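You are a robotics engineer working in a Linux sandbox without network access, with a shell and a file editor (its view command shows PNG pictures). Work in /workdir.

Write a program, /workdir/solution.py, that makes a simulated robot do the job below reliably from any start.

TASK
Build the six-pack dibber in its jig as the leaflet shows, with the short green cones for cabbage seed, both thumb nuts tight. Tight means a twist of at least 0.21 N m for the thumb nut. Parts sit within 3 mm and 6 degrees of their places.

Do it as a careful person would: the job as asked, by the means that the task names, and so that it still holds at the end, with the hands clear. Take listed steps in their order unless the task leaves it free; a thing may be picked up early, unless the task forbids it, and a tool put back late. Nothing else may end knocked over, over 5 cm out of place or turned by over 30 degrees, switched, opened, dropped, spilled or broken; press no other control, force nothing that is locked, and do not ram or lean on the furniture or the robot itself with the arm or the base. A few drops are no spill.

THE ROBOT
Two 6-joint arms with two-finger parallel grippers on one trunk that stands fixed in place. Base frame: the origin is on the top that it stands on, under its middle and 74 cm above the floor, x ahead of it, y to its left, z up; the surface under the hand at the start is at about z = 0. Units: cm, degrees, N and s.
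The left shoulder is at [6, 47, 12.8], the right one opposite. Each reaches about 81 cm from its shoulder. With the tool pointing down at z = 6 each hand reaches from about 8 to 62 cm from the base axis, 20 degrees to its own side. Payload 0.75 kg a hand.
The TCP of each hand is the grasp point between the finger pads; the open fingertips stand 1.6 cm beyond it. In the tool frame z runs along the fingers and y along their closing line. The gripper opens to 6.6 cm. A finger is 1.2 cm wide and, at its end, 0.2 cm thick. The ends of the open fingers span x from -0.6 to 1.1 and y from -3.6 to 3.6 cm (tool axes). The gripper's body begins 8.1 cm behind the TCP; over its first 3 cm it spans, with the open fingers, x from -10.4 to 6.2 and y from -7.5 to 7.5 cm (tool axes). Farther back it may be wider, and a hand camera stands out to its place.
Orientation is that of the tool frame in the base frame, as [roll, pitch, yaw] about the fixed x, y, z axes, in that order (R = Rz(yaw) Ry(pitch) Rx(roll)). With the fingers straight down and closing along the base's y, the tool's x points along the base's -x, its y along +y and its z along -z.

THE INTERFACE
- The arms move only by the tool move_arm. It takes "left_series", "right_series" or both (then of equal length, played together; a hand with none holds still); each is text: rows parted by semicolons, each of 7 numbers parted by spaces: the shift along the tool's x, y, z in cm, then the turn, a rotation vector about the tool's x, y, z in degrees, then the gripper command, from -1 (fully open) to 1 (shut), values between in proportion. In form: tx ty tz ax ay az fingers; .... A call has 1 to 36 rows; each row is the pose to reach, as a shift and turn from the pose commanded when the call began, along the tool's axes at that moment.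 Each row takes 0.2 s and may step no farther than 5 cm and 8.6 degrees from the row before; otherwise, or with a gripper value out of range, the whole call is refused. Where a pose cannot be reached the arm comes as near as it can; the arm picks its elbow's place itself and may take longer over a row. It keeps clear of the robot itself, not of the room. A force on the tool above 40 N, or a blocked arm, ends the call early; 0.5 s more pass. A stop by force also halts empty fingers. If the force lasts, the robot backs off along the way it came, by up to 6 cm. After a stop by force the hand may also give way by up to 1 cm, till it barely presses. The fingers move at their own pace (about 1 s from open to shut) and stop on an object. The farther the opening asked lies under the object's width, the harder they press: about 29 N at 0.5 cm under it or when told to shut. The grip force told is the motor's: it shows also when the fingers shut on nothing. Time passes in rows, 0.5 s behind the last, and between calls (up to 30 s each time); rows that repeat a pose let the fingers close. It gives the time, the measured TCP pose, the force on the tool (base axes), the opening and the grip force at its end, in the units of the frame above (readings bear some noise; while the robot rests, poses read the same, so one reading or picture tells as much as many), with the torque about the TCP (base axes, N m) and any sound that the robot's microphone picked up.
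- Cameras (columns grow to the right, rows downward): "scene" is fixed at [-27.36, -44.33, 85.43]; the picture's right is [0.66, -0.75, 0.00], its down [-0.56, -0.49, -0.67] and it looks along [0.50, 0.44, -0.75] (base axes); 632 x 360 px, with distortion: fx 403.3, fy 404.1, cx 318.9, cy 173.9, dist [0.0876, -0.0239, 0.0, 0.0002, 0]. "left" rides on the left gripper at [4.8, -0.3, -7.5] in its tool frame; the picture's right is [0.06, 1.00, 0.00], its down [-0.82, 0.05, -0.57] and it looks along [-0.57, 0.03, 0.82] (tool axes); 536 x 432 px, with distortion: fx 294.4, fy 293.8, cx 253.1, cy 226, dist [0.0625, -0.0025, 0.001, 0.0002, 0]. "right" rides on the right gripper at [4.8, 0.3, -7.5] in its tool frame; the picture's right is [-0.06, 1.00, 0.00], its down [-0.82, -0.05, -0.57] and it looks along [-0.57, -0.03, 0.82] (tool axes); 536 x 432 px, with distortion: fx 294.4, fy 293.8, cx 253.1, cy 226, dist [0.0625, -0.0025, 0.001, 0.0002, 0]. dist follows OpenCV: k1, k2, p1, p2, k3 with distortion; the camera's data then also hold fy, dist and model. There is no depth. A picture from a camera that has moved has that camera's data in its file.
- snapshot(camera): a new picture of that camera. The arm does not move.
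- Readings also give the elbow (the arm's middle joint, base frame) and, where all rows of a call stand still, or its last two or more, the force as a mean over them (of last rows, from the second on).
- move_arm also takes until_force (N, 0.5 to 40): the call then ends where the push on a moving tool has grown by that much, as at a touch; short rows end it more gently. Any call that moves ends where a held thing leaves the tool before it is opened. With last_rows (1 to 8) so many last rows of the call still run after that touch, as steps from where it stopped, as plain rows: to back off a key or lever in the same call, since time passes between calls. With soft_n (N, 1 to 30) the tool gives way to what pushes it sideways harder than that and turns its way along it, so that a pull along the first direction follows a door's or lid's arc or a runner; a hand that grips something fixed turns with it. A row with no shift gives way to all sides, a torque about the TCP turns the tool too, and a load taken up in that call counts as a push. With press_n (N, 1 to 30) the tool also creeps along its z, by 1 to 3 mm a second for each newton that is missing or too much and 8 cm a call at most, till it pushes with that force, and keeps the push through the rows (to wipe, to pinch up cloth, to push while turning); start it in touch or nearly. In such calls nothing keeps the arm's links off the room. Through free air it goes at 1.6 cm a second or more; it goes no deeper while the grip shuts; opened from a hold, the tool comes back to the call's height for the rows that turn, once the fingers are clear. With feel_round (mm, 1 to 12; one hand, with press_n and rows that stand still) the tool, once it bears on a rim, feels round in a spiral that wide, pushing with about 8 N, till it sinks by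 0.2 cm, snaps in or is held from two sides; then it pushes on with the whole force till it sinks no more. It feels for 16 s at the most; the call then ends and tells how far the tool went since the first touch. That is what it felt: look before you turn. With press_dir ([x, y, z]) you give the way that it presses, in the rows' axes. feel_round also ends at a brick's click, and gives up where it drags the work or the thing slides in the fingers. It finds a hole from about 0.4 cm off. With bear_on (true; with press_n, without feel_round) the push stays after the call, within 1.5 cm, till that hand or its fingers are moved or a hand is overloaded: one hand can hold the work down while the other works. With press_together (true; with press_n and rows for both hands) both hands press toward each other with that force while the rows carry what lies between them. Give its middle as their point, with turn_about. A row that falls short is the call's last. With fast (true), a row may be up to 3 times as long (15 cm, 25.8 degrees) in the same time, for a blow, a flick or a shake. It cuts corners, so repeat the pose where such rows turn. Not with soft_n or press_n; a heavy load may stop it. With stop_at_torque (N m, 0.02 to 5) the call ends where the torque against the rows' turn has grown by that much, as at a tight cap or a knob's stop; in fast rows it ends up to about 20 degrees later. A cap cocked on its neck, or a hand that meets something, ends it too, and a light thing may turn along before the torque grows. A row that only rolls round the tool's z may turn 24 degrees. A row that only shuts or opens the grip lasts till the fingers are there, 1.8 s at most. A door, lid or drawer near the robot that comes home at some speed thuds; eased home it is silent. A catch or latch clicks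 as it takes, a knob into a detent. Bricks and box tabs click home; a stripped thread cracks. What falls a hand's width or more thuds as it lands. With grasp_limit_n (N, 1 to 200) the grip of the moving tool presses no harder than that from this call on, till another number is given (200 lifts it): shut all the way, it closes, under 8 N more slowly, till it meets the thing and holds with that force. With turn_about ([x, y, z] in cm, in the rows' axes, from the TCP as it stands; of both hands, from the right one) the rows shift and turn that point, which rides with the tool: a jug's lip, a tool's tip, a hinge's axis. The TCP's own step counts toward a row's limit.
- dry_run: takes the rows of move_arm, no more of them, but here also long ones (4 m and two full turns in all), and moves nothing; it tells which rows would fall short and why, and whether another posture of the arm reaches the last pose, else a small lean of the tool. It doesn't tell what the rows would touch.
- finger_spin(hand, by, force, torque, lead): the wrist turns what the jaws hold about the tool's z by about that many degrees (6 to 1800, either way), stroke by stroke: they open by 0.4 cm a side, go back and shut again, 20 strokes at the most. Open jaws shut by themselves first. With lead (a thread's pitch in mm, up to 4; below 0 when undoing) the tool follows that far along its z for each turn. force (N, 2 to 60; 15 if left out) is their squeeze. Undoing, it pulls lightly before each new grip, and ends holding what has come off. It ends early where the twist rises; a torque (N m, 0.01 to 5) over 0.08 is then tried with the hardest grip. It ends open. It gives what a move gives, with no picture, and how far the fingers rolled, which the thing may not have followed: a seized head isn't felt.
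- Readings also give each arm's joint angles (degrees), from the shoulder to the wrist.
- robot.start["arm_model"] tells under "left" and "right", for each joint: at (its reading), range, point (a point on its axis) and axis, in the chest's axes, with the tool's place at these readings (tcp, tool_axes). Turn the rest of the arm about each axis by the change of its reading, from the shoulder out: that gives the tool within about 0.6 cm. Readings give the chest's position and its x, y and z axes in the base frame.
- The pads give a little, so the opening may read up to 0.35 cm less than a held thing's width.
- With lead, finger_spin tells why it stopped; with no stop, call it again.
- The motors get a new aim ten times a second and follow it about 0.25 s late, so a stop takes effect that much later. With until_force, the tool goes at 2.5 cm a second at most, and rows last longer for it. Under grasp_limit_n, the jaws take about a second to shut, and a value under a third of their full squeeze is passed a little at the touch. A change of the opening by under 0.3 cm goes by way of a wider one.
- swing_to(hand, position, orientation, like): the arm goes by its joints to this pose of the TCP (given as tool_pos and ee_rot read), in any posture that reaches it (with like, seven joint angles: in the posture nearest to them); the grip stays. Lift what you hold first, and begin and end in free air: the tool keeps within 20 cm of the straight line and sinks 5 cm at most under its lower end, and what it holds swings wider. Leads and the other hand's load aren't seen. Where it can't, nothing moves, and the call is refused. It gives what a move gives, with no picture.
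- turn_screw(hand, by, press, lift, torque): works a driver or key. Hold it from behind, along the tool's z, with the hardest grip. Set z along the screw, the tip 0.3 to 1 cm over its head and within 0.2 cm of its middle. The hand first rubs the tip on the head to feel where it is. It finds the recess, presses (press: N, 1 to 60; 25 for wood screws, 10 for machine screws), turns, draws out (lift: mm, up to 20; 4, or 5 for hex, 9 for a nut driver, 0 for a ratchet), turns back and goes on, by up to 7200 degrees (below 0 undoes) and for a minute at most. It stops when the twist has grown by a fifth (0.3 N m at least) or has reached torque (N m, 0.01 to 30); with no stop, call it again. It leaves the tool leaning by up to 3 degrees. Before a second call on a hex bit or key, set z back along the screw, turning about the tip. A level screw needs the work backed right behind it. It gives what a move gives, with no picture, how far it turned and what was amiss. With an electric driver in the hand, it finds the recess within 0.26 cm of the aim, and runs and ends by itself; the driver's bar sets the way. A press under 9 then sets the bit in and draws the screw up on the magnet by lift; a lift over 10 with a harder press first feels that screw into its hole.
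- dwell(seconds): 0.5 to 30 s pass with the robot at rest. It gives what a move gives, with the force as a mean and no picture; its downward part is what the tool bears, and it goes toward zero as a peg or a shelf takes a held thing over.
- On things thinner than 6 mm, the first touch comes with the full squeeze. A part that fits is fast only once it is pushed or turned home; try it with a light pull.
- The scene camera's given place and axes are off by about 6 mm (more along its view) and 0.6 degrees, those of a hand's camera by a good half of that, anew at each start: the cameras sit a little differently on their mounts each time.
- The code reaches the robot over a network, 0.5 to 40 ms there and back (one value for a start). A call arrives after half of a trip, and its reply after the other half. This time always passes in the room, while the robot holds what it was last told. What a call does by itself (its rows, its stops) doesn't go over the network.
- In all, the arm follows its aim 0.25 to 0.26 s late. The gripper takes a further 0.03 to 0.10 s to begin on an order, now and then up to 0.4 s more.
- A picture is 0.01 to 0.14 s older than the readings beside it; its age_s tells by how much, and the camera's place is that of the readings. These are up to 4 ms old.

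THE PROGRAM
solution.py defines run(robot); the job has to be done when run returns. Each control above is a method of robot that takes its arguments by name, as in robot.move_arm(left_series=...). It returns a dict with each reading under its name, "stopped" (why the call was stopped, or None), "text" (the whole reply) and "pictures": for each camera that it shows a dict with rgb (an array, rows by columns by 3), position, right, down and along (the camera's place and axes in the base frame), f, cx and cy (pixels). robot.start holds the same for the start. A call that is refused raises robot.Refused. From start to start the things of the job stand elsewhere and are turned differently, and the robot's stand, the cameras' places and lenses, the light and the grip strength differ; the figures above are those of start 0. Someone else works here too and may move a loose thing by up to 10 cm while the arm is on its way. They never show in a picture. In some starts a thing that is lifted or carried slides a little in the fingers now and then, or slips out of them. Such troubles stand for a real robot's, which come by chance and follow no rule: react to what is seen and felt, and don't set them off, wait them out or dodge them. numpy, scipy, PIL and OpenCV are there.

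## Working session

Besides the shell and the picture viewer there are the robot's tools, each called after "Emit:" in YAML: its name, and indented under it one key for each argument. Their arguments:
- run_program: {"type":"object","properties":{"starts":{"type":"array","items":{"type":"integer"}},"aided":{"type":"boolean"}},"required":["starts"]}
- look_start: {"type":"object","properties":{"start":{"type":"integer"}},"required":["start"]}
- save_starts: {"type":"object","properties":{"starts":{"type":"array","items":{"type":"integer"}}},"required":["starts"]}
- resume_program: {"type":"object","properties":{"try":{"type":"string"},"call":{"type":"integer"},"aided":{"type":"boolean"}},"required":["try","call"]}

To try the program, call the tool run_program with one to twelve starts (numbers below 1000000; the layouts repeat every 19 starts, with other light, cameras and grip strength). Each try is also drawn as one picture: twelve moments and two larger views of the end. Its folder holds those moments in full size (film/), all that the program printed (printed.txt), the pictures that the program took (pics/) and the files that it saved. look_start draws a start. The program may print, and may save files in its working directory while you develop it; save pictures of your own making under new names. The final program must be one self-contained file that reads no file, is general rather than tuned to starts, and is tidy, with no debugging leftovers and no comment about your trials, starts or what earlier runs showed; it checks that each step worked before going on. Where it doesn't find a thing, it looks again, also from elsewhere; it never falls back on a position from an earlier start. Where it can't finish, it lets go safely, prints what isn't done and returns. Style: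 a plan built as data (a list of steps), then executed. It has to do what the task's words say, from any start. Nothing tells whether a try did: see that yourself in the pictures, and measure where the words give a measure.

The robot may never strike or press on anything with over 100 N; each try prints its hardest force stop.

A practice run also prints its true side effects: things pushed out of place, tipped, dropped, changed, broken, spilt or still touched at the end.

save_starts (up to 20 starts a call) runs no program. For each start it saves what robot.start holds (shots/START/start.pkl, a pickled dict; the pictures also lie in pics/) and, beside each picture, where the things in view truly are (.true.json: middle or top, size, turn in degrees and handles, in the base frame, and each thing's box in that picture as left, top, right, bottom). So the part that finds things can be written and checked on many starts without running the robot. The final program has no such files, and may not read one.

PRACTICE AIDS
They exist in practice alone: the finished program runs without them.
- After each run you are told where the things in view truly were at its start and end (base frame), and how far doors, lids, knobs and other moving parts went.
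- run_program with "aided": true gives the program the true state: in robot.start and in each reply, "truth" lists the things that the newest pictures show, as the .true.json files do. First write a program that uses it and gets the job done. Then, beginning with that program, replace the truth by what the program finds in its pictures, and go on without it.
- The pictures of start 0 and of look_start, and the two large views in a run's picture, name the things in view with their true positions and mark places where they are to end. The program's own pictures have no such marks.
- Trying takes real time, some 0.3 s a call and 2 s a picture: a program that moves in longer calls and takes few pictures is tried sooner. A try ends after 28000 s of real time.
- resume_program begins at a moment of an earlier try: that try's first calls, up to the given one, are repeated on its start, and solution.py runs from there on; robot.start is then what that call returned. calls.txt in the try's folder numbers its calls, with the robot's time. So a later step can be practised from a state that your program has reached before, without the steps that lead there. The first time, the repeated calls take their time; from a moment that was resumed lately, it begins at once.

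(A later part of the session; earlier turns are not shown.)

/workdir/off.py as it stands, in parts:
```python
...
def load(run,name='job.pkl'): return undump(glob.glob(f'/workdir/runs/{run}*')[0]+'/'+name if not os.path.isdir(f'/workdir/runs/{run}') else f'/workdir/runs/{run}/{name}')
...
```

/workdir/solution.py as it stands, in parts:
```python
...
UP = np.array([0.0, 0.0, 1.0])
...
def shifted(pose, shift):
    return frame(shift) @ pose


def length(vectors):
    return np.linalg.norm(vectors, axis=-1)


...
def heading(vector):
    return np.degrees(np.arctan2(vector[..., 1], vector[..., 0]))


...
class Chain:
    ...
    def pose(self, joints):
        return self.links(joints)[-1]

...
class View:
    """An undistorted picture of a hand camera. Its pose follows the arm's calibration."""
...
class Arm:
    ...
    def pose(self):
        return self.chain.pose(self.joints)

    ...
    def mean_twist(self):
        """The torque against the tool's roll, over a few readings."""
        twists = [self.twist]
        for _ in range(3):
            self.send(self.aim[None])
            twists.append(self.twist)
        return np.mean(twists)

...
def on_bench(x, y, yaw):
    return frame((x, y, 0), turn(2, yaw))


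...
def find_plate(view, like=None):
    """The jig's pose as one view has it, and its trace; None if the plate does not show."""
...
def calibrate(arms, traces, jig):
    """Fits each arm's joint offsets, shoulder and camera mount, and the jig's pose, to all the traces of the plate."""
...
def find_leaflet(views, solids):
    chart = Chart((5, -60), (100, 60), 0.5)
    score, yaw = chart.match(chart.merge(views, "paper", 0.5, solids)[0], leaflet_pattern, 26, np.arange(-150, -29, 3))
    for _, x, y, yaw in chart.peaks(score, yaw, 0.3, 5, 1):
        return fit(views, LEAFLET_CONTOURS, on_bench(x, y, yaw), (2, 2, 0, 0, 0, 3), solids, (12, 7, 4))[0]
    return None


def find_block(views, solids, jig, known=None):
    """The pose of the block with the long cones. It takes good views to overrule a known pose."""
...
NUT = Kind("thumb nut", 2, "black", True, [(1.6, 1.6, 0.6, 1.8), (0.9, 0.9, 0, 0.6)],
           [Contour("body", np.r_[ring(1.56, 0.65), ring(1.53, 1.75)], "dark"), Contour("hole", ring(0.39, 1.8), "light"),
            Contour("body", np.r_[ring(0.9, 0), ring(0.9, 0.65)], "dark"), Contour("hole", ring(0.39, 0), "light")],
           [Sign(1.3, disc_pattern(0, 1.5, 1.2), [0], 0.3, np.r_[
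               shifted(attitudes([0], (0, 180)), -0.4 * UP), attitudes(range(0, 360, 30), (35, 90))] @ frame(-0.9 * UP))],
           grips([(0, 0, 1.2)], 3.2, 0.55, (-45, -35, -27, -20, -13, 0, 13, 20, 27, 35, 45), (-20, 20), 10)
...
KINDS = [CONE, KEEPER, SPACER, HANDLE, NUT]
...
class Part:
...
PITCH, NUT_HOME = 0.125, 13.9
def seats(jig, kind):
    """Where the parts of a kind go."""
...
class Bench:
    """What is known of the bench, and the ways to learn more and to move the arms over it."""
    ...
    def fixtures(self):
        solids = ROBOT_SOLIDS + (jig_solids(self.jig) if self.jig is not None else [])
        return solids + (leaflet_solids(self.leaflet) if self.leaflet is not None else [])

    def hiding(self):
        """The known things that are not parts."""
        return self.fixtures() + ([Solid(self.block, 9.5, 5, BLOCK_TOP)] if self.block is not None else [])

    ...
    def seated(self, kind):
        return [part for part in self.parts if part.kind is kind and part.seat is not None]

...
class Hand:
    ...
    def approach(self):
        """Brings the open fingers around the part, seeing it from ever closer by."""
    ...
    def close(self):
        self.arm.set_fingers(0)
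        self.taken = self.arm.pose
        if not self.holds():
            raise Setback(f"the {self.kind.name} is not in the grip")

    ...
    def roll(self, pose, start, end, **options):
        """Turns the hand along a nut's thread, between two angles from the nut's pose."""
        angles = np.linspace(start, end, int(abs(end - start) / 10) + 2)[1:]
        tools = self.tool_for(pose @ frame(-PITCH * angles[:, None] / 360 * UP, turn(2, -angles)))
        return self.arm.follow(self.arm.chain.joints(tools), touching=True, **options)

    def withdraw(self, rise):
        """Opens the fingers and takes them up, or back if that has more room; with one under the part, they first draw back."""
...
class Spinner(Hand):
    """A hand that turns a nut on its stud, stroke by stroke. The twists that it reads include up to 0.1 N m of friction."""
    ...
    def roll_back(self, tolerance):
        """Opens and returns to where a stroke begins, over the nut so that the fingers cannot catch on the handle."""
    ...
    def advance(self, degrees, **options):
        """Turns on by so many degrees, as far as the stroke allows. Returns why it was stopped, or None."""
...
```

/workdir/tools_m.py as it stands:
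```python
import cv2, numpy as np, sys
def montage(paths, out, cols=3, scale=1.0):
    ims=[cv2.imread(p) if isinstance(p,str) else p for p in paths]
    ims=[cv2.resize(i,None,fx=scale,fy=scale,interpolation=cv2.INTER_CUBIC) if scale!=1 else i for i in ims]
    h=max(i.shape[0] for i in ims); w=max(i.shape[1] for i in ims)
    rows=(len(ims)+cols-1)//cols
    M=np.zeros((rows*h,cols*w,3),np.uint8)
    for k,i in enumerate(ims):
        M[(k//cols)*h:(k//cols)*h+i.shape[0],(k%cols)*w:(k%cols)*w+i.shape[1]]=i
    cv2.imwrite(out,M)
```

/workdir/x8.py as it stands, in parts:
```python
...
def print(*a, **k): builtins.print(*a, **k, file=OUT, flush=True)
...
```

Emit:
run_program:
  starts: [100,101,102,103,104,105,106,107,108,109,110,111]

```text
start 100: the program ran to its end; ended at 1811 s after 1134 calls; force stops 0; side effects: none; picture: runs/033_start100/film.png
truly, at the start (base frame, cm): short cone middle [26.2, 3.1, 2.0], turned -178.0 degrees; short cone middle [35.6, 36.2, 2.0], turned -22.0 degrees; short cone middle [44.7, 22.4, 2.0], turned -90.0 degrees; short cone middle [25.1, -1.0, 2.0], turned -125.0 degrees; short cone middle [43.4, 10.0, 2.0], turned 150.0 degrees; keeper plate middle [12.1, -21.8, 0.6], turned -35.0 degrees; dibber handle middle [48.4, -39.3, 1.0], turned -179.0 degrees; spacer middle [26.0, -8.7, 2.0], turned 30.0 degrees; spacer middle [50.3, -31.0, 2.0], turned -174.0 degrees; thumb nut middle [23.1, 1.7, 0.9], turned -12.0 degrees; thumb nut middle [30.7, 1.7, 0.9], turned 141.0 degrees; dibber plate middle [40.0, -5.0, 9.7], turned -90.0 degrees; long cone middle [35.6, 24.3, 4.1], turned -90.0 degrees; cone block middle [38.0, 22.0, 3.1], turned -90.0 degrees; long cone middle [40.4, 28.9, 4.1],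 turned -90.0 degrees; leaflet middle [61.8, 4.5, 13.3], turned -78.0 degrees
truly, at the end (base frame, cm): short cone middle [37.8, -4.8, 4.7], turned 9.0 degrees; short cone middle [38.0, -0.8, 4.7], turned -136.0 degrees; keeper plate middle [40.0, -4.9, 7.3], turned 89.0 degrees; dibber handle middle [40.0, -5.0, 12.9], turned -91.0 degrees; spacer middle [40.1, 2.5, 9.9], turned 63.0 degrees; spacer middle [39.9, -12.3, 9.9], turned -84.0 degrees; thumb nut middle [39.9, -12.3, 14.7], turned -3.0 degrees; thumb nut middle [40.0, 2.5, 14.8], turned 141.0 degrees; long cone middle [40.4, 28.9, 4.1], turned -90.0 degrees; long cone middle [35.6, 24.3, 4.1], turned -90.0 degrees; cone block middle [38.0, 22.0, 3.1], turned -90.0 degrees
Setback in 'start the two thumb nuts': the thumb nut is not where it was
The dibber is built and both thumb nuts are tight.

start 101: the program ran to its end; ended at 1595 s after 923 calls; force stops 0; side effects: none; picture: runs/033_start101/film.png
truly, at the start (base frame, cm): short cone middle [20.8, 33.3, 2.0], turned 92.0 degrees; short cone middle [38.2, 36.5, 2.0], turned 82.0 degrees; short cone middle [10.4, 10.7, 2.0], turned 14.0 degrees; short cone middle [36.1, 19.3, 2.0], turned 46.0 degrees; short cone middle [16.8, 25.3, 2.0], turned -36.0 degrees; short cone middle [41.8, 3.9, 2.0], turned 28.0 degrees; keeper plate middle [12.8, -28.3, 0.6], turned 111.0 degrees; dibber handle middle [11.5, -13.1, 1.0], turned 15.0 degrees; spacer middle [40.4, 17.1, 2.0], turned -64.0 degrees; thumb nut middle [15.5, 35.8, 0.9], turned -10.0 degrees; thumb nut middle [10.2, 7.3, 0.9], turned -25.0 degrees; dibber plate middle [30.0, 5.0, 9.7], turned -90.0 degrees; long cone middle [25.6, 34.3, 4.1], turned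 -90.0 degrees; cone block middle [28.0, 32.0, 3.1], turned -90.0 degrees; long cone middle [30.4, 38.9, 4.1], turned -90.0 degrees; leaflet middle [57.2, 4.1, 13.3], turned -92.0 degrees
truly, at the end (base frame, cm): short cone middle [28.0, 9.1, 4.7], turned 132.0 degrees; short cone middle [27.9, 0.9, 4.7], turned 43.0 degrees; short cone middle [27.9, 5.1, 4.7], turned -116.0 degrees; keeper plate middle [30.0, 5.1, 7.3], turned -91.0 degrees; dibber handle middle [30.1, 5.1, 12.9], turned 89.0 degrees; spacer middle [30.1, 12.5, 9.9], turned -172.0 degrees; spacer middle [29.9, -2.3, 9.9], turned 33.0 degrees; thumb nut middle [29.9, -2.4, 14.8], turned 64.0 degrees; thumb nut middle [30.1, 12.4, 14.8], turned 83.0 degrees; long cone middle [30.4, 38.9, 4.1], turned -90.0 degrees; long cone middle [25.6, 34.3, 4.1], turned -90.0 degrees; cone block middle [28.0, 32.0, 3.1], turned -90.0 degrees
Setback in 'set the six short green cones in the plate': the short cone is not where it was
The dibber is built and both thumb nuts are tight.

start 102: the program ran to its end; ended at 1730 s after 922 calls; force stops 0; side effects: none; picture: runs/033_start102/film.png
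truly, at the start (base frame, cm): short cone middle [38.1, 28.3, 2.0], turned 126.0 degrees; short cone middle [22.0, -7.4, 2.0], turned 50.0 degrees; short cone middle [20.6, -15.3, 2.0], turned -5.0 degrees; short cone middle [21.0, 26.5, 2.0], turned 91.0 degrees; short cone middle [18.5, 7.7, 2.0], turned -88.0 degrees; short cone middle [39.0, 17.9, 2.0], turned 26.0 degrees; keeper plate middle [17.0, -29.3, 0.6], turned -59.0 degrees; dibber handle middle [28.9, -32.6, 1.0], turned -98.0 degrees; spacer middle [47.2, -27.2, 2.0], turned 43.0 degrees; spacer middle [60.3, -29.5, 2.0], turned -126.0 degrees; thumb nut middle [46.3, -7.4, 0.9], turned -24.0 degrees; thumb nut middle [46.7, -20.9, 0.9], turned -178.0 degrees; dibber plate middle [30.0, -5.0, 9.7], turned -90.0 degrees; long cone middle [25.6, 24.3, 4.1], turned -90.0 degrees; cone block middle [28.0, 22.0, 3.1], turned -90.0 degrees; long cone middle [30.4, 28.9, 4.1], turned -90.0 degrees
truly, at the end (base frame, cm): short cone middle [27.9, -4.9, 4.7], turned 75.0 degrees; short cone middle [27.9, -8.9, 4.7], turned 76.0 degrees; short cone middle [28.0, -0.8, 4.7], turned 73.0 degrees; keeper plate middle [30.0, -4.9, 7.3], turned -91.0 degrees; dibber handle middle [30.1, -4.9, 12.9], turned -90.0 degrees; spacer middle [30.1, 2.5, 9.9], turned 40.0 degrees; spacer middle [30.0, -12.3, 9.9], turned 55.0 degrees; thumb nut middle [30.1, 2.5, 14.8], turned 76.0 degrees; thumb nut middle [29.9, -12.3, 14.7], turned 129.0 degrees; long cone middle [30.4, 28.9, 4.1], turned -90.0 degrees; long cone middle [25.6, 24.3, 4.1], turned -90.0 degrees; cone block middle [28.0, 22.0, 3.1], turned -90.0 degrees
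Setback in 'set the six short green cones in the plate': the short cone is not where it was
The dibber is built and both thumb nuts are tight.

start 103: the program ran to its end; ended at 1641 s after 880 calls; force stops 0; side effects: none; picture: runs/033_start103/film.png
truly, at the start (base frame, cm): short cone middle [14.5, 29.2, 2.0], turned -72.0 degrees; short cone middle [32.5, 11.7, 1.4], turned 80.0 degrees; short cone middle [36.4, 9.9, 2.0], turned -45.0 degrees; short cone middle [20.9, 14.2, 2.0], turned 18.0 degrees; short cone middle [31.6, 18.1, 2.0], turned 81.0 degrees; short cone middle [22.0, -12.1, 2.0], turned 73.0 degrees; keeper plate middle [17.8, -25.6, 0.6], turned -85.0 degrees; dibber handle middle [35.4, -11.5, 1.0], turned 96.0 degrees; spacer middle [30.8, -34.7, 2.0], turned 127.0 degrees; spacer middle [26.8, -18.2, 2.0], turned 48.0 degrees; thumb nut middle [32.0, -26.8, 0.9], turned -170.0 degrees; thumb nut middle [8.1, -19.7, 0.9], turned -31.0 degrees; dibber plate middle [25.0, 0.0, 9.7], turned -90.0 degrees; long cone middle [25.1, 30.5, 4.1], turned -81.0 degrees; cone block middle [27.8, 28.6, 3.1], turned -81.0 degrees; leaflet middle [53.0, 2.5, 13.3], turned -82.0 degrees
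truly, at the end (base frame, cm): short cone middle [22.9, 0.1, 4.7], turned 12.0 degrees; short cone middle [22.9, -4.1, 4.7], turned 40.0 degrees; short cone middle [22.9, 4.1, 4.7], turned -16.0 degrees; keeper plate middle [25.0, 0.1, 7.3], turned -91.0 degrees; dibber handle middle [25.1, 0.0, 12.9], turned 89.0 degrees; spacer middle [24.9, -7.3, 9.9], turned -159.0 degrees; spacer middle [25.1, 7.4, 9.9], turned 58.0 degrees; thumb nut middle [24.9, -7.4, 14.8], turned -53.0 degrees; thumb nut middle [25.1, 7.4, 14.8], turned 55.0 degrees; long cone middle [29.2, 35.8, 4.1], turned -81.0 degrees; long cone middle [25.1, 30.5, 4.1], turned -81.0 degrees; cone block middle [27.8, 28.6, 3.1], turned -81.0 degrees
Setback in 'set the six short green cones in the plate': the short cone is not in its place
The dibber is built and both thumb nuts are tight.

start 104: the program ran to its end; ended at 1815 s after 1098 calls; force stops 0; side effects: none; picture: runs/033_start104/film.png
truly, at the start (base frame, cm): short cone middle [35.1, 10.3, 2.0], turned -137.0 degrees; short cone middle [47.8, 29.4, 2.0], turned 167.0 degrees; short cone middle [51.4, 17.6, 2.0], turned 3.0 degrees; short cone middle [26.0, 12.7, 2.0], turned -60.0 degrees; short cone middle [27.5, 24.1, 2.0], turned 115.0 degrees; short cone middle [36.1, 35.1, 2.0], turned -107.0 degrees; keeper plate middle [21.5, -15.9, 0.6], turned 128.0 degrees; dibber handle middle [29.1, -40.8, 1.0], turned -163.0 degrees; spacer middle [40.5, -31.6, 2.0], turned -65.0 degrees; spacer middle [48.5, -0.9, 2.0], turned -37.0 degrees; thumb nut middle [50.3, -20.2, 0.9], turned -148.0 degrees; thumb nut middle [43.1, -23.0, 0.9], turned 115.0 degrees; dibber plate middle [40.0, -5.0, 9.7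], turned -90.0 degrees; long cone middle [35.6, 26.8, 4.1], turned -88.0 degrees; cone block middle [38.1, 24.5, 3.1], turned -88.0 degrees; long cone middle [40.3, 31.5, 4.1], turned -88.0 degrees
truly, at the end (base frame, cm): short cone middle [42.1, -0.8, 4.7], turned -60.0 degrees; short cone middle [42.1, -5.0, 4.7], turned -11.0 degrees; short cone middle [41.9, -9.0, 4.7], turned -81.0 degrees; keeper plate middle [40.0, -4.9, 7.3], turned -91.0 degrees; dibber handle middle [40.1, -4.9, 12.9], turned -91.0 degrees; spacer middle [39.9, -12.3, 9.9], turned 48.0 degrees; spacer middle [40.1, 2.5, 9.9], turned -141.0 degrees; thumb nut middle [40.1, 2.4, 14.8], turned -103.0 degrees; thumb nut middle [39.9, -12.4, 14.7], turned 109.0 degrees; long cone middle [40.3, 31.5, 4.1], turned -88.0 degrees; long cone middle [35.6, 26.8, 4.1], turned -88.0 degrees; cone block middle [38.1, 24.5, 3.1], turned -88.0 degrees
Setback in 'set the six short green cones in the plate': the short cone is not where it was
The dibber is built and both thumb nuts are tight.

start 105: the program ran to its end; ended at 1612 s after 980 calls; force stops 0; side effects: none; picture: runs/033_start105/film.png
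truly, at the start (base frame, cm): short cone middle [22.0, 27.8, 2.0], turned 18.0 degrees; short cone middle [27.8, 33.2, 2.0], turned -44.0 degrees; short cone middle [35.2, 7.7, 2.0], turned -3.0 degrees; short cone middle [46.3, 15.1, 2.0], turned 35.0 degrees; short cone middle [18.9, 16.5, 2.0], turned 120.0 degrees; short cone middle [25.2, 17.6, 2.0], turned -100.0 degrees; keeper plate middle [23.0, -34.4, 0.6], turned 156.0 degrees; dibber handle middle [44.3, -29.1, 1.0], turned -99.0 degrees; spacer middle [46.4, -13.5, 2.0], turned -68.0 degrees; spacer middle [19.6, -12.7, 2.0], turned -41.0 degrees; thumb nut middle [12.9, -9.2, 0.9], turned -75.0 degrees; thumb nut middle [26.7, -48.3, 0.9], turned 166.0 degrees; long cone middle [35.3, 18.4, 4.1], turned -67.0 degrees; cone block middle [38.4, 17.2, 3.1], turned -67.0 degrees; long cone middle [38.0, 24.5, 4.1], turned -67.0 degrees; dibber plate middle [35.0, -10.0, 9.7], turned -90.0 degrees
truly, at the end (base frame, cm): short cone middle [32.9, -9.9, 4.7], turned 148.0 degrees; short cone middle [32.8, -14.0, 4.7], turned -46.0 degrees; short cone middle [36.9, -14.0, 4.7], turned -75.0 degrees; short cone middle [33.0, -5.8, 4.7], turned -176.0 degrees; short cone middle [37.1, -5.8, 4.7], turned 134.0 degrees; short cone middle [37.0, -10.1, 4.7], turned -15.0 degrees; keeper plate middle [35.0, -9.9, 7.3], turned -90.0 degrees; dibber handle middle [35.1, -9.9, 12.9], turned -91.0 degrees; spacer middle [34.9, -17.3, 9.8], turned -22.0 degrees; spacer middle [35.1, -2.5, 9.9], turned -20.0 degrees; thumb nut middle [34.9, -17.4, 14.7], turned -99.0 degrees; thumb nut middle [35.1, -2.6, 14.8], turned 115.0 degrees; long cone middle [38.0, 24.5, 4.1], turned -67.0 degrees; long cone middle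 [35.3, 18.4, 4.1], turned -67.0 degrees; cone block middle [38.4, 17.2, 3.1], turned -67.0 degrees
The dibber is built and both thumb nuts are tight.

start 106: the program ran to its end; ended at 1636 s after 991 calls; force stops 0; side effects: none; picture: runs/033_start106/film.png
truly, at the start (base frame, cm): short cone middle [42.0, 26.3, 2.0], turned -43.0 degrees; short cone middle [46.2, -2.9, 2.0], turned 86.0 degrees; short cone middle [24.3, -24.3, 0.8], turned 46.0 degrees; short cone middle [43.1, 19.3, 2.0], turned -123.0 degrees; short cone middle [20.1, 19.4, 2.0], turned -98.0 degrees; short cone middle [23.6, 14.7, 2.0], turned 52.0 degrees; keeper plate middle [44.8, -35.0, 0.6], turned 90.0 degrees; dibber handle middle [30.8, -36.7, 1.0], turned -104.0 degrees; spacer middle [13.8, -17.7, 2.0], turned 129.0 degrees; spacer middle [42.6, -7.4, 2.0], turned 55.0 degrees; thumb nut middle [45.3, 8.9, 0.9], turned -17.0 degrees; thumb nut middle [5.6, -29.0, 0.9], turned -17.0 degrees; long cone middle [30.6, 19.3, 4.1], turned -90.0 degrees; dibber plate middle [35.0, -10.0, 9.7], turned -90.0 degrees; cone block middle [33.0, 17.0, 3.1], turned -90.0 degrees; long cone middle [35.4, 23.9, 4.1], turned -90.0 degrees
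truly, at the end (base frame, cm): short cone middle [33.0, -6.0, 4.7], turned 130.0 degrees; short cone middle [33.0, -14.1, 4.7], turned -164.0 degrees; keeper plate middle [35.0, -10.0, 7.3], turned 89.0 degrees; dibber handle middle [35.0, -10.0, 12.9], turned -91.0 degrees; spacer middle [35.2, -2.6, 9.9], turned 161.0 degrees; thumb nut middle [35.1, -2.6, 14.8], turned 54.0 degrees; thumb nut middle [34.9, -17.4, 14.7], turned -106.0 degrees; long cone middle [35.4, 23.9, 4.1], turned -90.0 degrees; long cone middle [30.6, 19.3, 4.1], turned -90.0 degrees; cone block middle [33.0, 17.0, 3.1], turned -90.0 degrees
The dibber is built and both thumb nuts are tight.

start 107: the program ran to its end; ended at 1753 s after 1064 calls; force stops 0; side effects: none; picture: runs/033_start107/film.png
truly, at the start (base frame, cm): short cone middle [31.5, 34.1, 2.0], turned 157.0 degrees; short cone middle [50.2, 21.3, 2.0], turned 94.0 degrees; short cone middle [28.2, 12.3, 2.0], turned -121.0 degrees; short cone middle [32.1, -4.3, 2.0], turned -145.0 degrees; short cone middle [30.5, 20.9, 2.0], turned 115.0 degrees; short cone middle [46.7, 11.6, 2.0], turned 51.0 degrees; keeper plate middle [31.8, -29.5, 0.6], turned 82.0 degrees; dibber handle middle [39.9, -35.4, 1.0], turned -91.0 degrees; spacer middle [53.1, -6.9, 2.0], turned 47.0 degrees; spacer middle [14.0, -24.0, 2.0], turned -15.0 degrees; thumb nut middle [49.0, 18.8, 0.9], turned 57.0 degrees; thumb nut middle [24.3, -11.3, 0.9], turned -176.0 degrees; dibber plate middle [40.0, -5.0, 9.7], turned -90.0 degrees; long cone middle [34.9, 25.2, 4.1], turned -92.0 degrees; cone block middle [37.2, 22.8, 3.1], turned -92.0 degrees; long cone middle [39.8, 29.6, 4.1], turned -92.0 degrees
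truly, at the end (base frame, cm): short cone middle [42.0, -0.8, 4.7], turned -97.0 degrees; short cone middle [42.0, -5.1, 4.7], turned -16.0 degrees; short cone middle [42.0, -9.0, 4.7], turned 40.0 degrees; keeper plate middle [40.0, -5.0, 7.3], turned -90.0 degrees; dibber handle middle [40.0, -5.0, 12.9], turned -91.0 degrees; spacer middle [40.1, 2.5, 9.9], turned 10.0 degrees; spacer middle [39.9, -12.4, 9.9], turned 68.0 degrees; thumb nut middle [40.1, 2.4, 14.8], turned 162.0 degrees; thumb nut middle [39.9, -12.4, 14.7], turned -135.0 degrees; long cone middle [39.8, 29.6, 4.1], turned -92.0 degrees; long cone middle [34.9, 25.2, 4.1], turned -92.0 degrees; cone block middle [37.2, 22.8, 3.1], turned -92.0 degrees
Setback in 'set the six short green cones in the plate': the short cone is not where it was
The dibber is built and both thumb nuts are tight.

start 108: the program ran to its end; ended at 2004 s after 1275 calls; force stops 0; side effects: none; picture: runs/033_start108/film.png
truly, at the start (base frame, cm): short cone middle [51.9, 25.3, 2.0], turned -175.0 degrees; short cone middle [38.2, 44.0, 2.0], turned 127.0 degrees; short cone middle [49.7, 14.4, 2.0], turned -82.0 degrees; short cone middle [31.5, 0.5, 2.0], turned 144.0 degrees; short cone middle [28.1, 27.6, 2.0], turned -155.0 degrees; short cone middle [26.5, 39.8, 2.0], turned -57.0 degrees; keeper plate middle [29.9, -25.9, 0.6], turned -85.0 degrees; dibber handle middle [55.7, -31.0, 1.0], turned -173.0 degrees; spacer middle [17.9, -23.3, 2.0], turned 74.0 degrees; spacer middle [50.1, -3.6, 2.0], turned 169.0 degrees; thumb nut middle [14.9, -1.8, 0.9], turned -125.0 degrees; thumb nut middle [50.1, 10.1, 0.9], turned -17.0 degrees; dibber plate middle [40.0, 5.0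, 9.7], turned -90.0 degrees; long cone middle [35.6, 34.3, 4.1], turned -90.0 degrees; cone block middle [38.0, 32.0, 3.1], turned -90.0 degrees; long cone middle [40.4, 38.9, 4.1], turned -90.0 degrees
truly, at the end (base frame, cm): short cone middle [38.0, 9.1, 4.7], turned -135.0 degrees; short cone middle [38.0, 5.0, 4.7], turned 130.0 degrees; short cone middle [38.0, 1.0, 4.7], turned -117.0 degrees; keeper plate middle [40.1, 5.0, 7.3], turned -91.0 degrees; dibber handle middle [40.0, 5.0, 12.9], turned -91.0 degrees; spacer middle [39.9, -2.4, 9.8], turned 85.0 degrees; spacer middle [40.1, 12.4, 9.9], turned 120.0 degrees; thumb nut middle [40.1, 12.4, 14.8], turned -173.0 degrees; thumb nut middle [39.9, -2.4, 14.7], turned -106.0 degrees; long cone middle [35.6, 34.3, 4.1], turned -90.0 degrees; cone block middle [38.0, 32.0, 3.1], turned -90.0 degrees
Setback in 'lay the keeper plate on the cones': the keeper plate is not where it was
Setback in 'run the first thumb nut down': the thumb nut is not where it was
The dibber is built and both thumb nuts are tight.

start 109: the program ran to its end; ended at 1706 s after 1119 calls; force stops 0; side effects: none; picture: runs/033_start109/film.png
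truly, at the start (base frame, cm): short cone middle [10.6, 21.8, 2.0], turned 104.0 degrees; short cone middle [30.4, 11.5, 2.0], turned 103.0 degrees; short cone middle [31.2, 28.5, 2.0], turned -97.0 degrees; short cone middle [14.2, 14.3, 2.0], turned 163.0 degrees; short cone middle [17.1, 34.1, 2.0], turned 16.0 degrees; short cone middle [16.8, 5.6, 2.0], turned -59.0 degrees; keeper plate middle [12.2, -31.3, 0.6], turned 51.0 degrees; dibber handle middle [28.4, -30.9, 1.0], turned 79.0 degrees; spacer middle [34.4, -23.3, 2.0], turned -24.0 degrees; spacer middle [45.9, -28.0, 2.0], turned 172.0 degrees; thumb nut middle [36.2, -15.8, 0.9], turned 64.0 degrees; dibber plate middle [25.0, -5.0, 9.7], turned -90.0 degrees; leaflet middle [52.8, 0.8, 13.3], turned -89.0 degrees; cone block middle [23.0, 22.0, 3.1], turned -90.0 degrees; long cone middle [20.6, 24.3, 4.1], turned -90.0 degrees; long cone middle [25.4, 28.9, 4.1], turned -90.0 degrees
truly, at the end (base frame, cm): short cone middle [22.9, -5.0, 4.7], turned -9.0 degrees; keeper plate middle [25.0, -5.0, 7.3], turned 90.0 degrees; dibber handle middle [25.1, -4.9, 12.9], turned 89.0 degrees; spacer middle [24.9, -12.3, 9.9], turned 65.0 degrees; spacer middle [25.1, 2.4, 9.9], turned -115.0 degrees; thumb nut middle [24.9, -12.4, 14.7], turned 36.0 degrees; thumb nut middle [25.1, 2.4, 14.8], turned -5.0 degrees; long cone middle [25.4, 28.9, 4.1], turned -90.0 degrees; long cone middle [20.6, 24.3, 4.1], turned -90.0 degrees; cone block middle [23.0, 22.0, 3.1], turned -90.0 degrees
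The dibber is built and both thumb nuts are tight.

start 110: the program ran to its end; ended at 1484 s after 774 calls; force stops 0; side effects: none; picture: runs/033_start110/film.png
truly, at the start (base frame, cm): short cone middle [20.2, 40.1, 2.0], turned -115.0 degrees; short cone middle [39.1, 12.9, 2.0], turned 36.0 degrees; short cone middle [40.0, 35.7, 2.0], turned 146.0 degrees; short cone middle [18.6, 3.5, 2.0], turned -107.0 degrees; short cone middle [41.1, 6.8, 2.0], turned -128.0 degrees; short cone middle [38.6, 20.0, 2.0], turned 125.0 degrees; keeper plate middle [47.1, -29.6, 0.6], turned 122.0 degrees; dibber handle middle [28.2, -20.8, 1.0], turned 9.0 degrees; spacer middle [22.5, 5.2, 2.0], turned -161.0 degrees; spacer middle [20.7, 15.1, 2.0], turned 146.0 degrees; thumb nut middle [38.7, 27.1, 0.9], turned 132.0 degrees; thumb nut middle [15.7, -31.4, 0.9], turned 44.0 degrees; long cone middle [25.6, 34.3, 4.1], turned -90.0 degrees; cone block middle [28.0, 32.0, 3.1], turned -90.0 degrees; long cone middle [30.4, 38.9, 4.1], turned -90.0 degrees; dibber plate middle [30.0, 5.0, 9.7], turned -90.0 degrees
truly, at the end (base frame, cm): short cone middle [27.9, 5.1, 4.7], turned 150.0 degrees; short cone middle [28.0, 9.1, 4.7], turned 83.0 degrees; keeper plate middle [30.1, 5.0, 7.3], turned 89.0 degrees; dibber handle middle [30.0, 5.0, 12.9], turned 89.0 degrees; spacer middle [29.9, -2.4, 9.9], turned -69.0 degrees; spacer middle [30.1, 12.4, 9.9], turned -171.0 degrees; thumb nut middle [30.1, 12.4, 14.8], turned -124.0 degrees; thumb nut middle [29.9, -2.4, 14.8], turned 114.0 degrees; long cone middle [30.4, 38.9, 4.1], turned -90.0 degrees; long cone middle [25.6, 34.3, 4.1], turned -90.0 degrees; cone block middle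 [28.0, 32.0, 3.1], turned -90.0 degrees
The dibber is built and both thumb nuts are tight.

start 111: the program ran to its end; ended at 2015 s after 1300 calls; force stops 0; side effects: none; picture: runs/033_start111/film.png
truly, at the start (base frame, cm): short cone middle [24.9, 26.0, 2.0], turned 4.0 degrees; short cone middle [31.7, -3.1, 2.0], turned -154.0 degrees; short cone middle [47.8, 3.5, 2.0], turned -7.0 degrees; short cone middle [32.9, 2.4, 2.0], turned -159.0 degrees; short cone middle [51.0, 11.9, 2.0], turned -176.0 degrees; keeper plate middle [23.8, -24.0, 0.6], turned 42.0 degrees; dibber handle middle [38.0, -31.3, 1.0], turned 105.0 degrees; spacer middle [41.2, -15.9, 2.0], turned -138.0 degrees; spacer middle [52.8, 3.7, 2.0], turned 94.0 degrees; thumb nut middle [51.2, -13.0, 0.9], turned -76.0 degrees; dibber plate middle [40.0, 5.0, 9.7], turned -90.0 degrees; long cone middle [35.6, 34.3, 4.1], turned -90.0 degrees; cone block middle [38.0, 32.0, 3.1], turned -90.0 degrees; long cone middle [40.4, 38.9, 4.1], turned -90.0 degrees; leaflet middle [68.4, 12.2, 13.3], turned -84.0 degrees
truly, at the end (base frame, cm): short cone middle [38.0, 0.9, 4.7], turned -104.0 degrees; short cone middle [37.9, 5.0, 4.7], turned -109.0 degrees; short cone middle [38.1, 9.1, 4.7], turned -43.0 degrees; keeper plate middle [40.0, 5.0, 7.3], turned -90.0 degrees; dibber handle middle [40.1, 5.0, 12.9], turned 89.0 degrees; spacer middle [39.9, -2.5, 9.9], turned -110.0 degrees; spacer middle [40.1, 12.4, 9.9], turned 85.0 degrees; thumb nut middle [39.9, -2.5, 14.8], turned -56.0 degrees; thumb nut middle [40.1, 12.3, 14.8], turned -171.0 degrees; long cone middle [40.4, 38.9, 4.1], turned -90.0 degrees; long cone middle [35.6, 34.3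, 4.1], turned -90.0 degrees; cone block middle [38.0, 32.0, 3.1], turned -90.0 degrees
Setback in 'tighten the first thumb nut': the thumb nut has left the grip
The dibber is built and both thumb nuts are tight.
```

```bash
cd /workdir; cp solution.py final_033.py; cp -r src src_033; ls runs/033_start111; ls runs/033_start111/film | head -20; ls runs/033_start111/pics | wc -l; tail -5 runs/033_start111/calls.txt | cut -c1-400; cat runs/033_start111/printed.txt
```

```text
calls.txt
film
film.png
pics
printed.txt
solution.py
00_0s.png
01_44s.png
02_103s.png
03_160s.png
04_302s.png
05_423s.png
06_704s.png
07_976s.png
08_1204s.png
09_1408s.png
10_1732s.png
11_2015s.png
292
1296 2005.5 s snapshot
1297 2009.1 s move_arm
1298 2009.1 s snapshot
1299 2010.5 s move_arm
1300 2014.9 s move_arm
Setback in 'tighten the first thumb nut': the thumb nut has left the grip
The dibber is built and both thumb nuts are tight.
```

View /workdir/runs/033_start111/film.png

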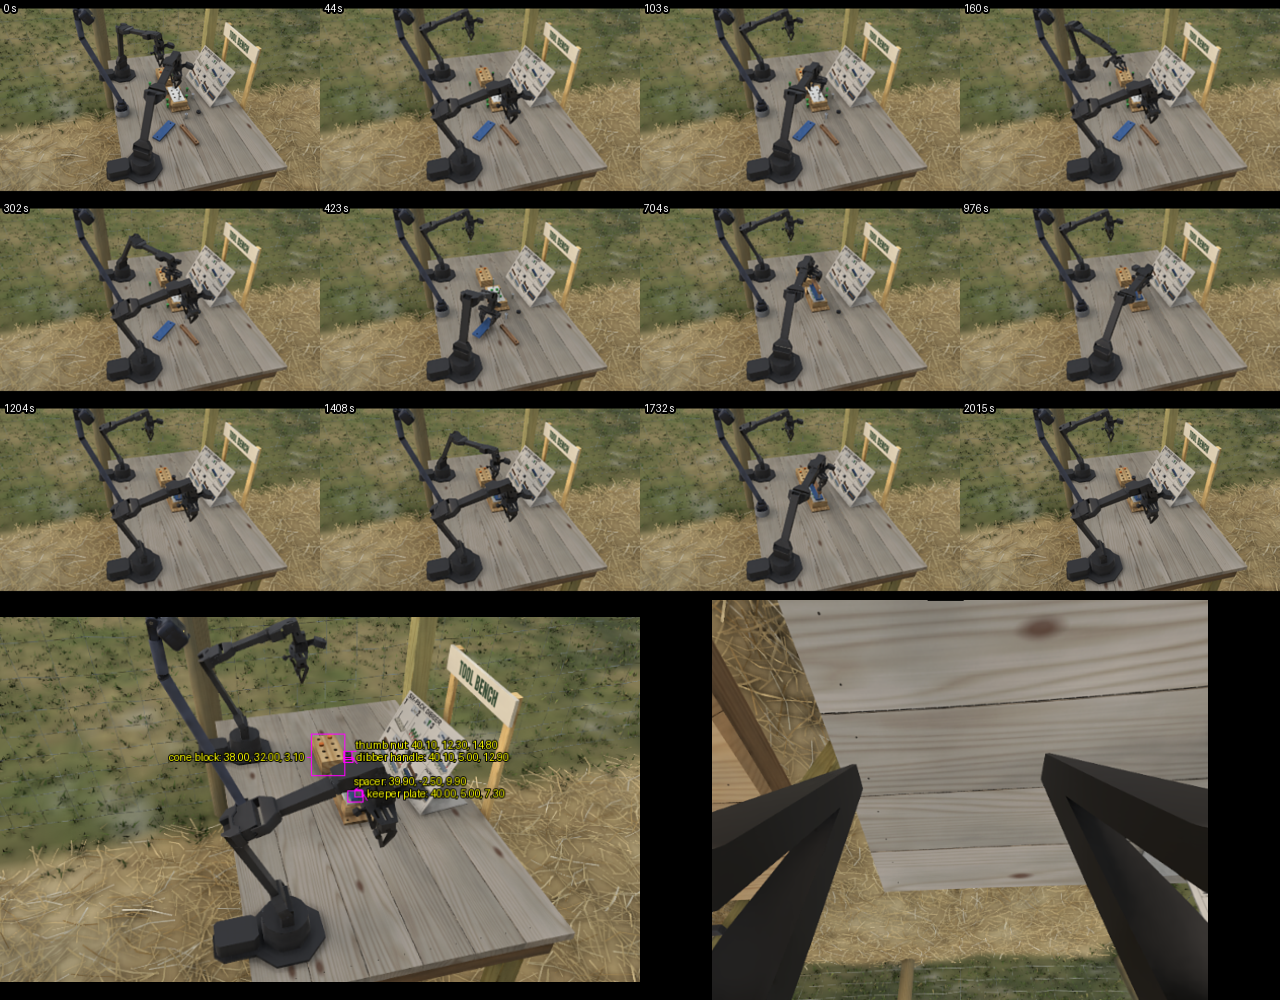

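```bash
cd /workdir; ls runs/033_start111/pics | head -6; ls runs/033_start111/pics | tail -4; cat runs/033_start111/pics/$(ls runs/033_start111/pics | grep json | tail -1); cat off.py; cat > m0.py <<'EOF'
# m0 run-prefix : per try, the picture with the most green cones seen from above before the keeper, and the last look
import sys, glob, cv2, numpy as np, json
tiles=[]
for d in sorted(glob.glob('runs/%s_start*'%sys.argv[1])):
    P=sorted(glob.glob(d+'/pics/*.png'), key=lambda f:int(f.split('/')[-1].split('_')[0]))
    P=[p for p in P if 'scene' not in p]
    best=None
    for p in P[30:]:
        im=cv2.imread(p); h=cv2.cvtColor(im,cv2.COLOR_BGR2HSV)
        g=((h[...,0]>45)&(h[...,0]<85)&(h[...,1]>110)&(h[...,2]>50)).astype(np.uint8)
        n,l,s,c=cv2.connectedComponentsWithStats(g)
        k=[i for i in range(1,n) if 250<s[i,4]<2500 and s[i,4]>0.6*s[i,2]*s[i,3]]
        if len(k)>=5 and (best is None or min(len(k),6)>best[0]): best=(min(len(k),6),p,c[k].mean(0))
    def crop(p,c,r=130):
        im=cv2.imread(p); x=int(np.clip(c[0],r,536-r)); y=int(np.clip(c[1],r,432-r)); return im[y-r:y+r,x-r:x+r]
    a=cv2.resize(crop(*best[1:]),(210,210)) if best else np.zeros((210,210,3),np.uint8)
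    b=cv2.resize(crop(P[-2],(268,170),160),(210,210))
    t=np.hstack([a,b]); cv2.putText(t,d[-3:],(4,18),0,0.6,(0,0,255),2); tiles.append(t)
while len(tiles)%3: tiles.append(tiles[0]*0)
cv2.imwrite('v.png',np.vstack([np.hstack(tiles[i:i+3]) for i in range(0,len(tiles),3)]))
EOF
python m0.py 033
```

```text
000_left.json
000_left.png
000_right.json
000_right.png
000_scene.json
000_scene.png
871_left.json
871_left.png
873_left.json
873_left.png
{"position": [42.61, 9.25, 25.89], "right": [-0.84, -0.5394, 0.0598], "down": [-0.4144, 0.7086, 0.5711], "along": [-0.3503, 0.455, -0.8187], "f": 294.4, "cx": 253.1, "cy": 226.0, "fy": 293.8, "dist": [0.0625, -0.0025, 0.001, 0.0002, 0], "model": "radial", "age_s": 0.1}# offline helpers: from off import *
import sys, json, glob, os
src=''.join(open(f).read() for f in sorted(glob.glob('/workdir/src/*.py')))+open('/workdir/dev.py').read()
exec(compile(src,'lib.py','exec'))
from tools_m import montage
def load(run,name='job.pkl'): return undump(glob.glob(f'/workdir/runs/{run}*')[0]+'/'+name if not os.path.isdir(f'/workdir/runs/{run}') else f'/workdir/runs/{run}/{name}')
def logof(run): return pickle.load(open(f'/workdir/runs/{run}/log.pkl','rb'))
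def truth(k):
    T={}
    for f in glob.glob(f'/workdir/shots/{k%19}/pics/*.true.json'):
        d=json.load(open(f)); d=d if isinstance(d,list) else d.get('things',d)
        for t in d: T[(t['name'],tuple(t['centre']))]=t
    return list(T.values())
def colour_chart(views,chart,z,solids=()):
    pts=np.dstack([chart.grid,np.full(chart.grid.shape[:2],z)]); tot=0; W=0
    for v in views:
        cam=v.camera; sh=v.shows(pts.reshape(-1,3),cam,solids).reshape(pts.shape[:2]); d=length(pts-cam[:3,3]); w=sh*((cam[2,3]-z)/d)**3*np.minimum(35/d,1.3)**2
        tot=tot+w[...,None]*v.colours(v.pixels(pts,cam))/v.arm.bench_colour*[140,130,115]; W=W+w
    return (tot/np.maximum(W,.02)[...,None]).clip(0,255).astype(np.uint8)[::-1,::-1,::-1].copy()
def grey(a): return cv2.cvtColor((np.clip(a,0,1)*255).astype(np.uint8)[::-1,::-1].copy(),cv2.COLOR_GRAY2BGR)
def draw(view,contours=(),pose=None,trace=None,scale=1,crop=None,gam=.8):
    im=cv2.resize((255*(view.rgb[...,::-1]/255.)**gam).astype(np.uint8),None,fx=scale,fy=scale,interpolation=cv2.INTER_CUBIC); cam=view.camera; U=[]
    for _,c,loc,_ in (view.outlines(contours,inverse(pose)@cam) if contours else []):
        if len(loc):
            u=(view.pixels(apply(pose,loc),cam)+.5)*scale-.5; U.append(u)
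            for p in u: cv2.circle(im,tuple((p*16).round().astype(int)),8,(0,0,255),-1,cv2.LINE_AA,4)
    if crop:
        c=(np.concatenate(U).mean(0) if U else np.array(im.shape[1::-1])/2).astype(int); im=cv2.copyMakeBorder(im,crop,crop,crop,crop,0); c=c.clip(0,np.array(im.shape[1::-1])-2*crop)
        im=im[c[1]:c[1]+2*crop,c[0]:c[0]+2*crop]
    return im

def old(run):
    j=load(run)
    for a in j.arms:
        if not hasattr(a,'nominal'): a.chain=a.nominal=Chain(a.side)
    j.jig,m=calibrate(j.arms,j.plate_traces,j.jig); j.block=None; j.block=find_block(j.views,j.hiding(),j.jig)
    return j

_undump=undump
def undump(name,robot=None):
    o=_undump(name,robot); b=o[0] if isinstance(o,tuple) else o
    for a in getattr(b,'arms',[]):
        for c in (a.chain,a.nominal):
            if not hasattr(c,'base'): c.base=frame(c.shoulder)
    return o
Solid.alike=False
```

View /workdir/v.png

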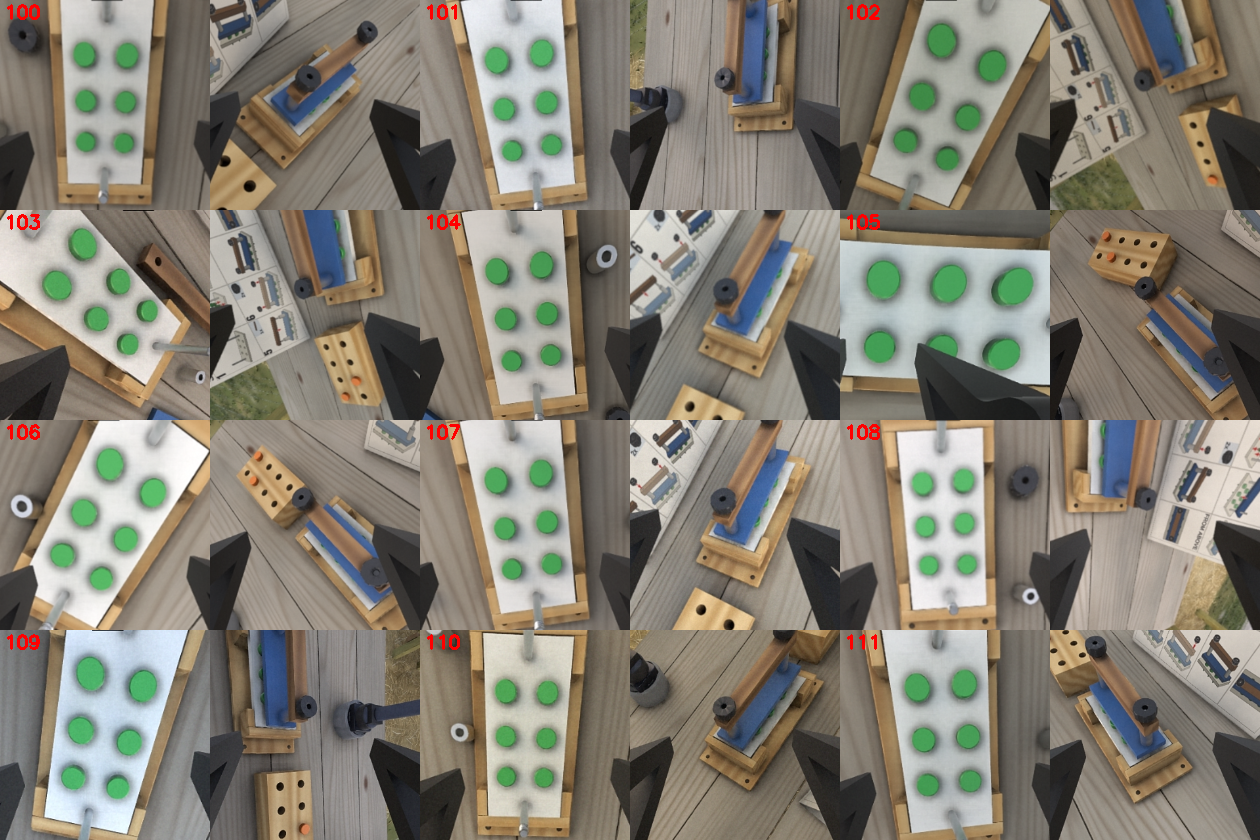

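```bash
cd /workdir; cat > m1.py <<'EOF'


# ================= gauge (development only): residual twist of both nuts at the end of a try
import glob, json
def saved(f):
    d = json.load(open(f[:-4] + ".json")); d["rgb"] = cv2.imread(f)[..., ::-1].copy(); return d
class Wrap:
    def __init__(s, robot):
        s.robot, s.Refused, s.truth = robot, robot.Refused, []
        s.start = {**robot.start, "pictures": {n: robot.snapshot(camera=n)["pictures"][n] for n in ("left", "right")}}
    def __getattr__(s, n):
        def call(**k):
            o = getattr(s.robot, n)(**k); s.truth = o.get("truth") or s.truth; return o
        return call
def run(robot):
    d = min(glob.glob("/workdir/runs/%s_start*" % PREFIX), key=lambda d: abs(float(open(d + "/calls.txt").read().strip().split("\n")[-1].split()[1]) - robot.start["t"]))
    r = Wrap(robot); b = Bench(r)
    files = sorted((f for f in glob.glob(d + "/pics/*.png") if not f.split("/")[-1].startswith("000")), key=lambda f: int(f.split("/")[-1].split("_")[0]))[:30]
    views = [View(b.arms["right" in f.split("/")[-1]], saved(f)) for f in files]
    for arm in b.arms:
        arm.bench_colour = np.median(np.concatenate([v.rgb[v.clear > 0][::20] for v in views[:16] if v.arm is arm]), 0)
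    for v in views:
        found = find_plate(v, b.jig)
        if found:
            b.jig = on_bench(*found[0][:2, 3], heading(found[0][:3, 0])); b.plate_traces.append(found[1])
    b.jig, miss = calibrate(b.arms, b.plate_traces, b.jig)
    b.leaflet = find_leaflet(views, b.hiding()); b.block = find_block(views, b.fixtures(), b.jig)
    for kind in KINDS:
        for g in seats(b.jig, kind):
            p = Part(kind, shifted(g.pose, (NUT_HOME - g.pose[2, 3]) * UP) if kind is NUT else g.pose); p.seat = g.seat; b.parts.append(p)
    for nut in b.seated(NUT):
        h = Spinner(b, nut, 90); h.approach(); a = h.arm
        def angle():
            t = min((t for t in r.truth if t["name"] == "thumb nut"), key=lambda t: length(t["centre"] - nut.middle))
            return [v for k, v in t.items() if "turn" in k or "yaw" in k][0]
        base = []
        for k in range(1, 9):
            h.roll(nut.pose, 4 * k - 4, 4 * k); base.append(a.mean_twist())
        h.turned = 32; h.roll_back(0.08); h.close(); a0 = angle(); out = []
        for k in range(12):
            h.advance(4); out.append((round(float(a.mean_twist() - np.mean(base[2:])), 2), int((a0 - angle() + 180) % 360 - 180)))
            if out[-1][0] > 0.31 or out[-1][1] > 8: break
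        print(d[-3:], "nut", nut.seat, a.name, "tilt", h.grip.tilt, "open-hand %.2f" % np.mean(base[2:]), "(net twist, true turn):", out)
        h.withdraw(0)
EOF
echo 'PREFIX="033"' > r2.py; cat final_033.py m1.py r2.py > solution.py; python -c "
import json,glob
d=json.load(open(glob.glob('shots/0/pics/*scene.true.json')[0])); d=d if isinstance(d,list) else d.get('things',d); print([t for t in d if 'nut' in t['name']][0])"; for d in runs/033_start*; do echo -n "$d $(tail -1 $d/calls.txt); "; done
```

```text
{'name': 'thumb nut', 'centre': [20.9, 5.8, 0.9], 'size': [3.2, 3.2, 1.8], 'yaw': -173.0, 'tilt': 0, 'foot_top_z': [0.0, 1.8], 'box': [292, 181, 304, 192]}
runs/033_start100 1134 1811.4 s move_arm; runs/033_start101 923 1594.7 s move_arm; runs/033_start102 922 1730.2 s move_arm; runs/033_start103 880 1641.3 s move_arm; runs/033_start104 1098 1814.5 s move_arm; runs/033_start105 980 1612.0 s move_arm; runs/033_start106 991 1636.2 s move_arm; runs/033_start107 1064 1752.6 s move_arm; runs/033_start108 1275 2004.3 s move_arm; runs/033_start109 1119 1706.0 s move_arm; runs/033_start110 774 1483.8 s move_arm; runs/033_start111 1300 2014.9 s move_arm; 
```

Emit:
resume_program:
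  try: "033_start111"
  call: 1300
  aided: true

```text
start 111: the program ran to its end; ended at 2148 s after 127 calls; force stops 0; side effects: none; picture: runs/034_start111/film.png
truly, at the start (base frame, cm): short cone middle [24.9, 26.0, 2.0], turned 4.0 degrees; short cone middle [31.7, -3.1, 2.0], turned -154.0 degrees; short cone middle [47.8, 3.5, 2.0], turned -7.0 degrees; short cone middle [32.9, 2.4, 2.0], turned -159.0 degrees; short cone middle [51.0, 11.9, 2.0], turned -176.0 degrees; keeper plate middle [23.8, -24.0, 0.6], turned 42.0 degrees; dibber handle middle [38.0, -31.3, 1.0], turned 105.0 degrees; spacer middle [41.2, -15.9, 2.0], turned -138.0 degrees; spacer middle [52.8, 3.7, 2.0], turned 94.0 degrees; thumb nut middle [51.2, -13.0, 0.9], turned -76.0 degrees; dibber plate middle [40.0, 5.0, 9.7], turned -90.0 degrees; long cone middle [35.6, 34.3, 4.1], turned -90.0 degrees; cone block middle [38.0, 32.0, 3.1], turned -90.0 degrees; long cone middle [40.4, 38.9, 4.1], turned -90.0 degrees; leaflet middle [68.4, 12.2, 13.3], turned -84.0 degrees
truly, at the end (base frame, cm): short cone middle [42.1, 9.1, 4.7], turned 42.0 degrees; keeper plate middle [40.0, 5.0, 7.3], turned -90.0 degrees; dibber handle middle [40.1, 5.0, 12.9], turned 89.0 degrees; spacer middle [39.9, -2.4, 9.9], turned -110.0 degrees; thumb nut middle [40.1, 12.4, 14.8], turned -172.0 degrees; dibber plate middle [40.0, 5.0, 9.7], turned -91.0 degrees; cone block middle [38.0, 32.0, 3.1], turned -90.0 degrees; long cone middle [35.6, 34.3, 4.1], turned -90.0 degrees; leaflet middle [68.4, 12.2, 13.3], turned -84.0 degrees
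111 nut 0 right tilt -13 open-hand -0.01 (net twist, true turn): [(0.07, 1), (0.09, 1), (0.3, 1), (0.44, 1)]
111 nut 1 left tilt 0 open-hand 0.01 (net twist, true turn): [(0.15, 0), (0.25, 1), (0.32, 2)]
```

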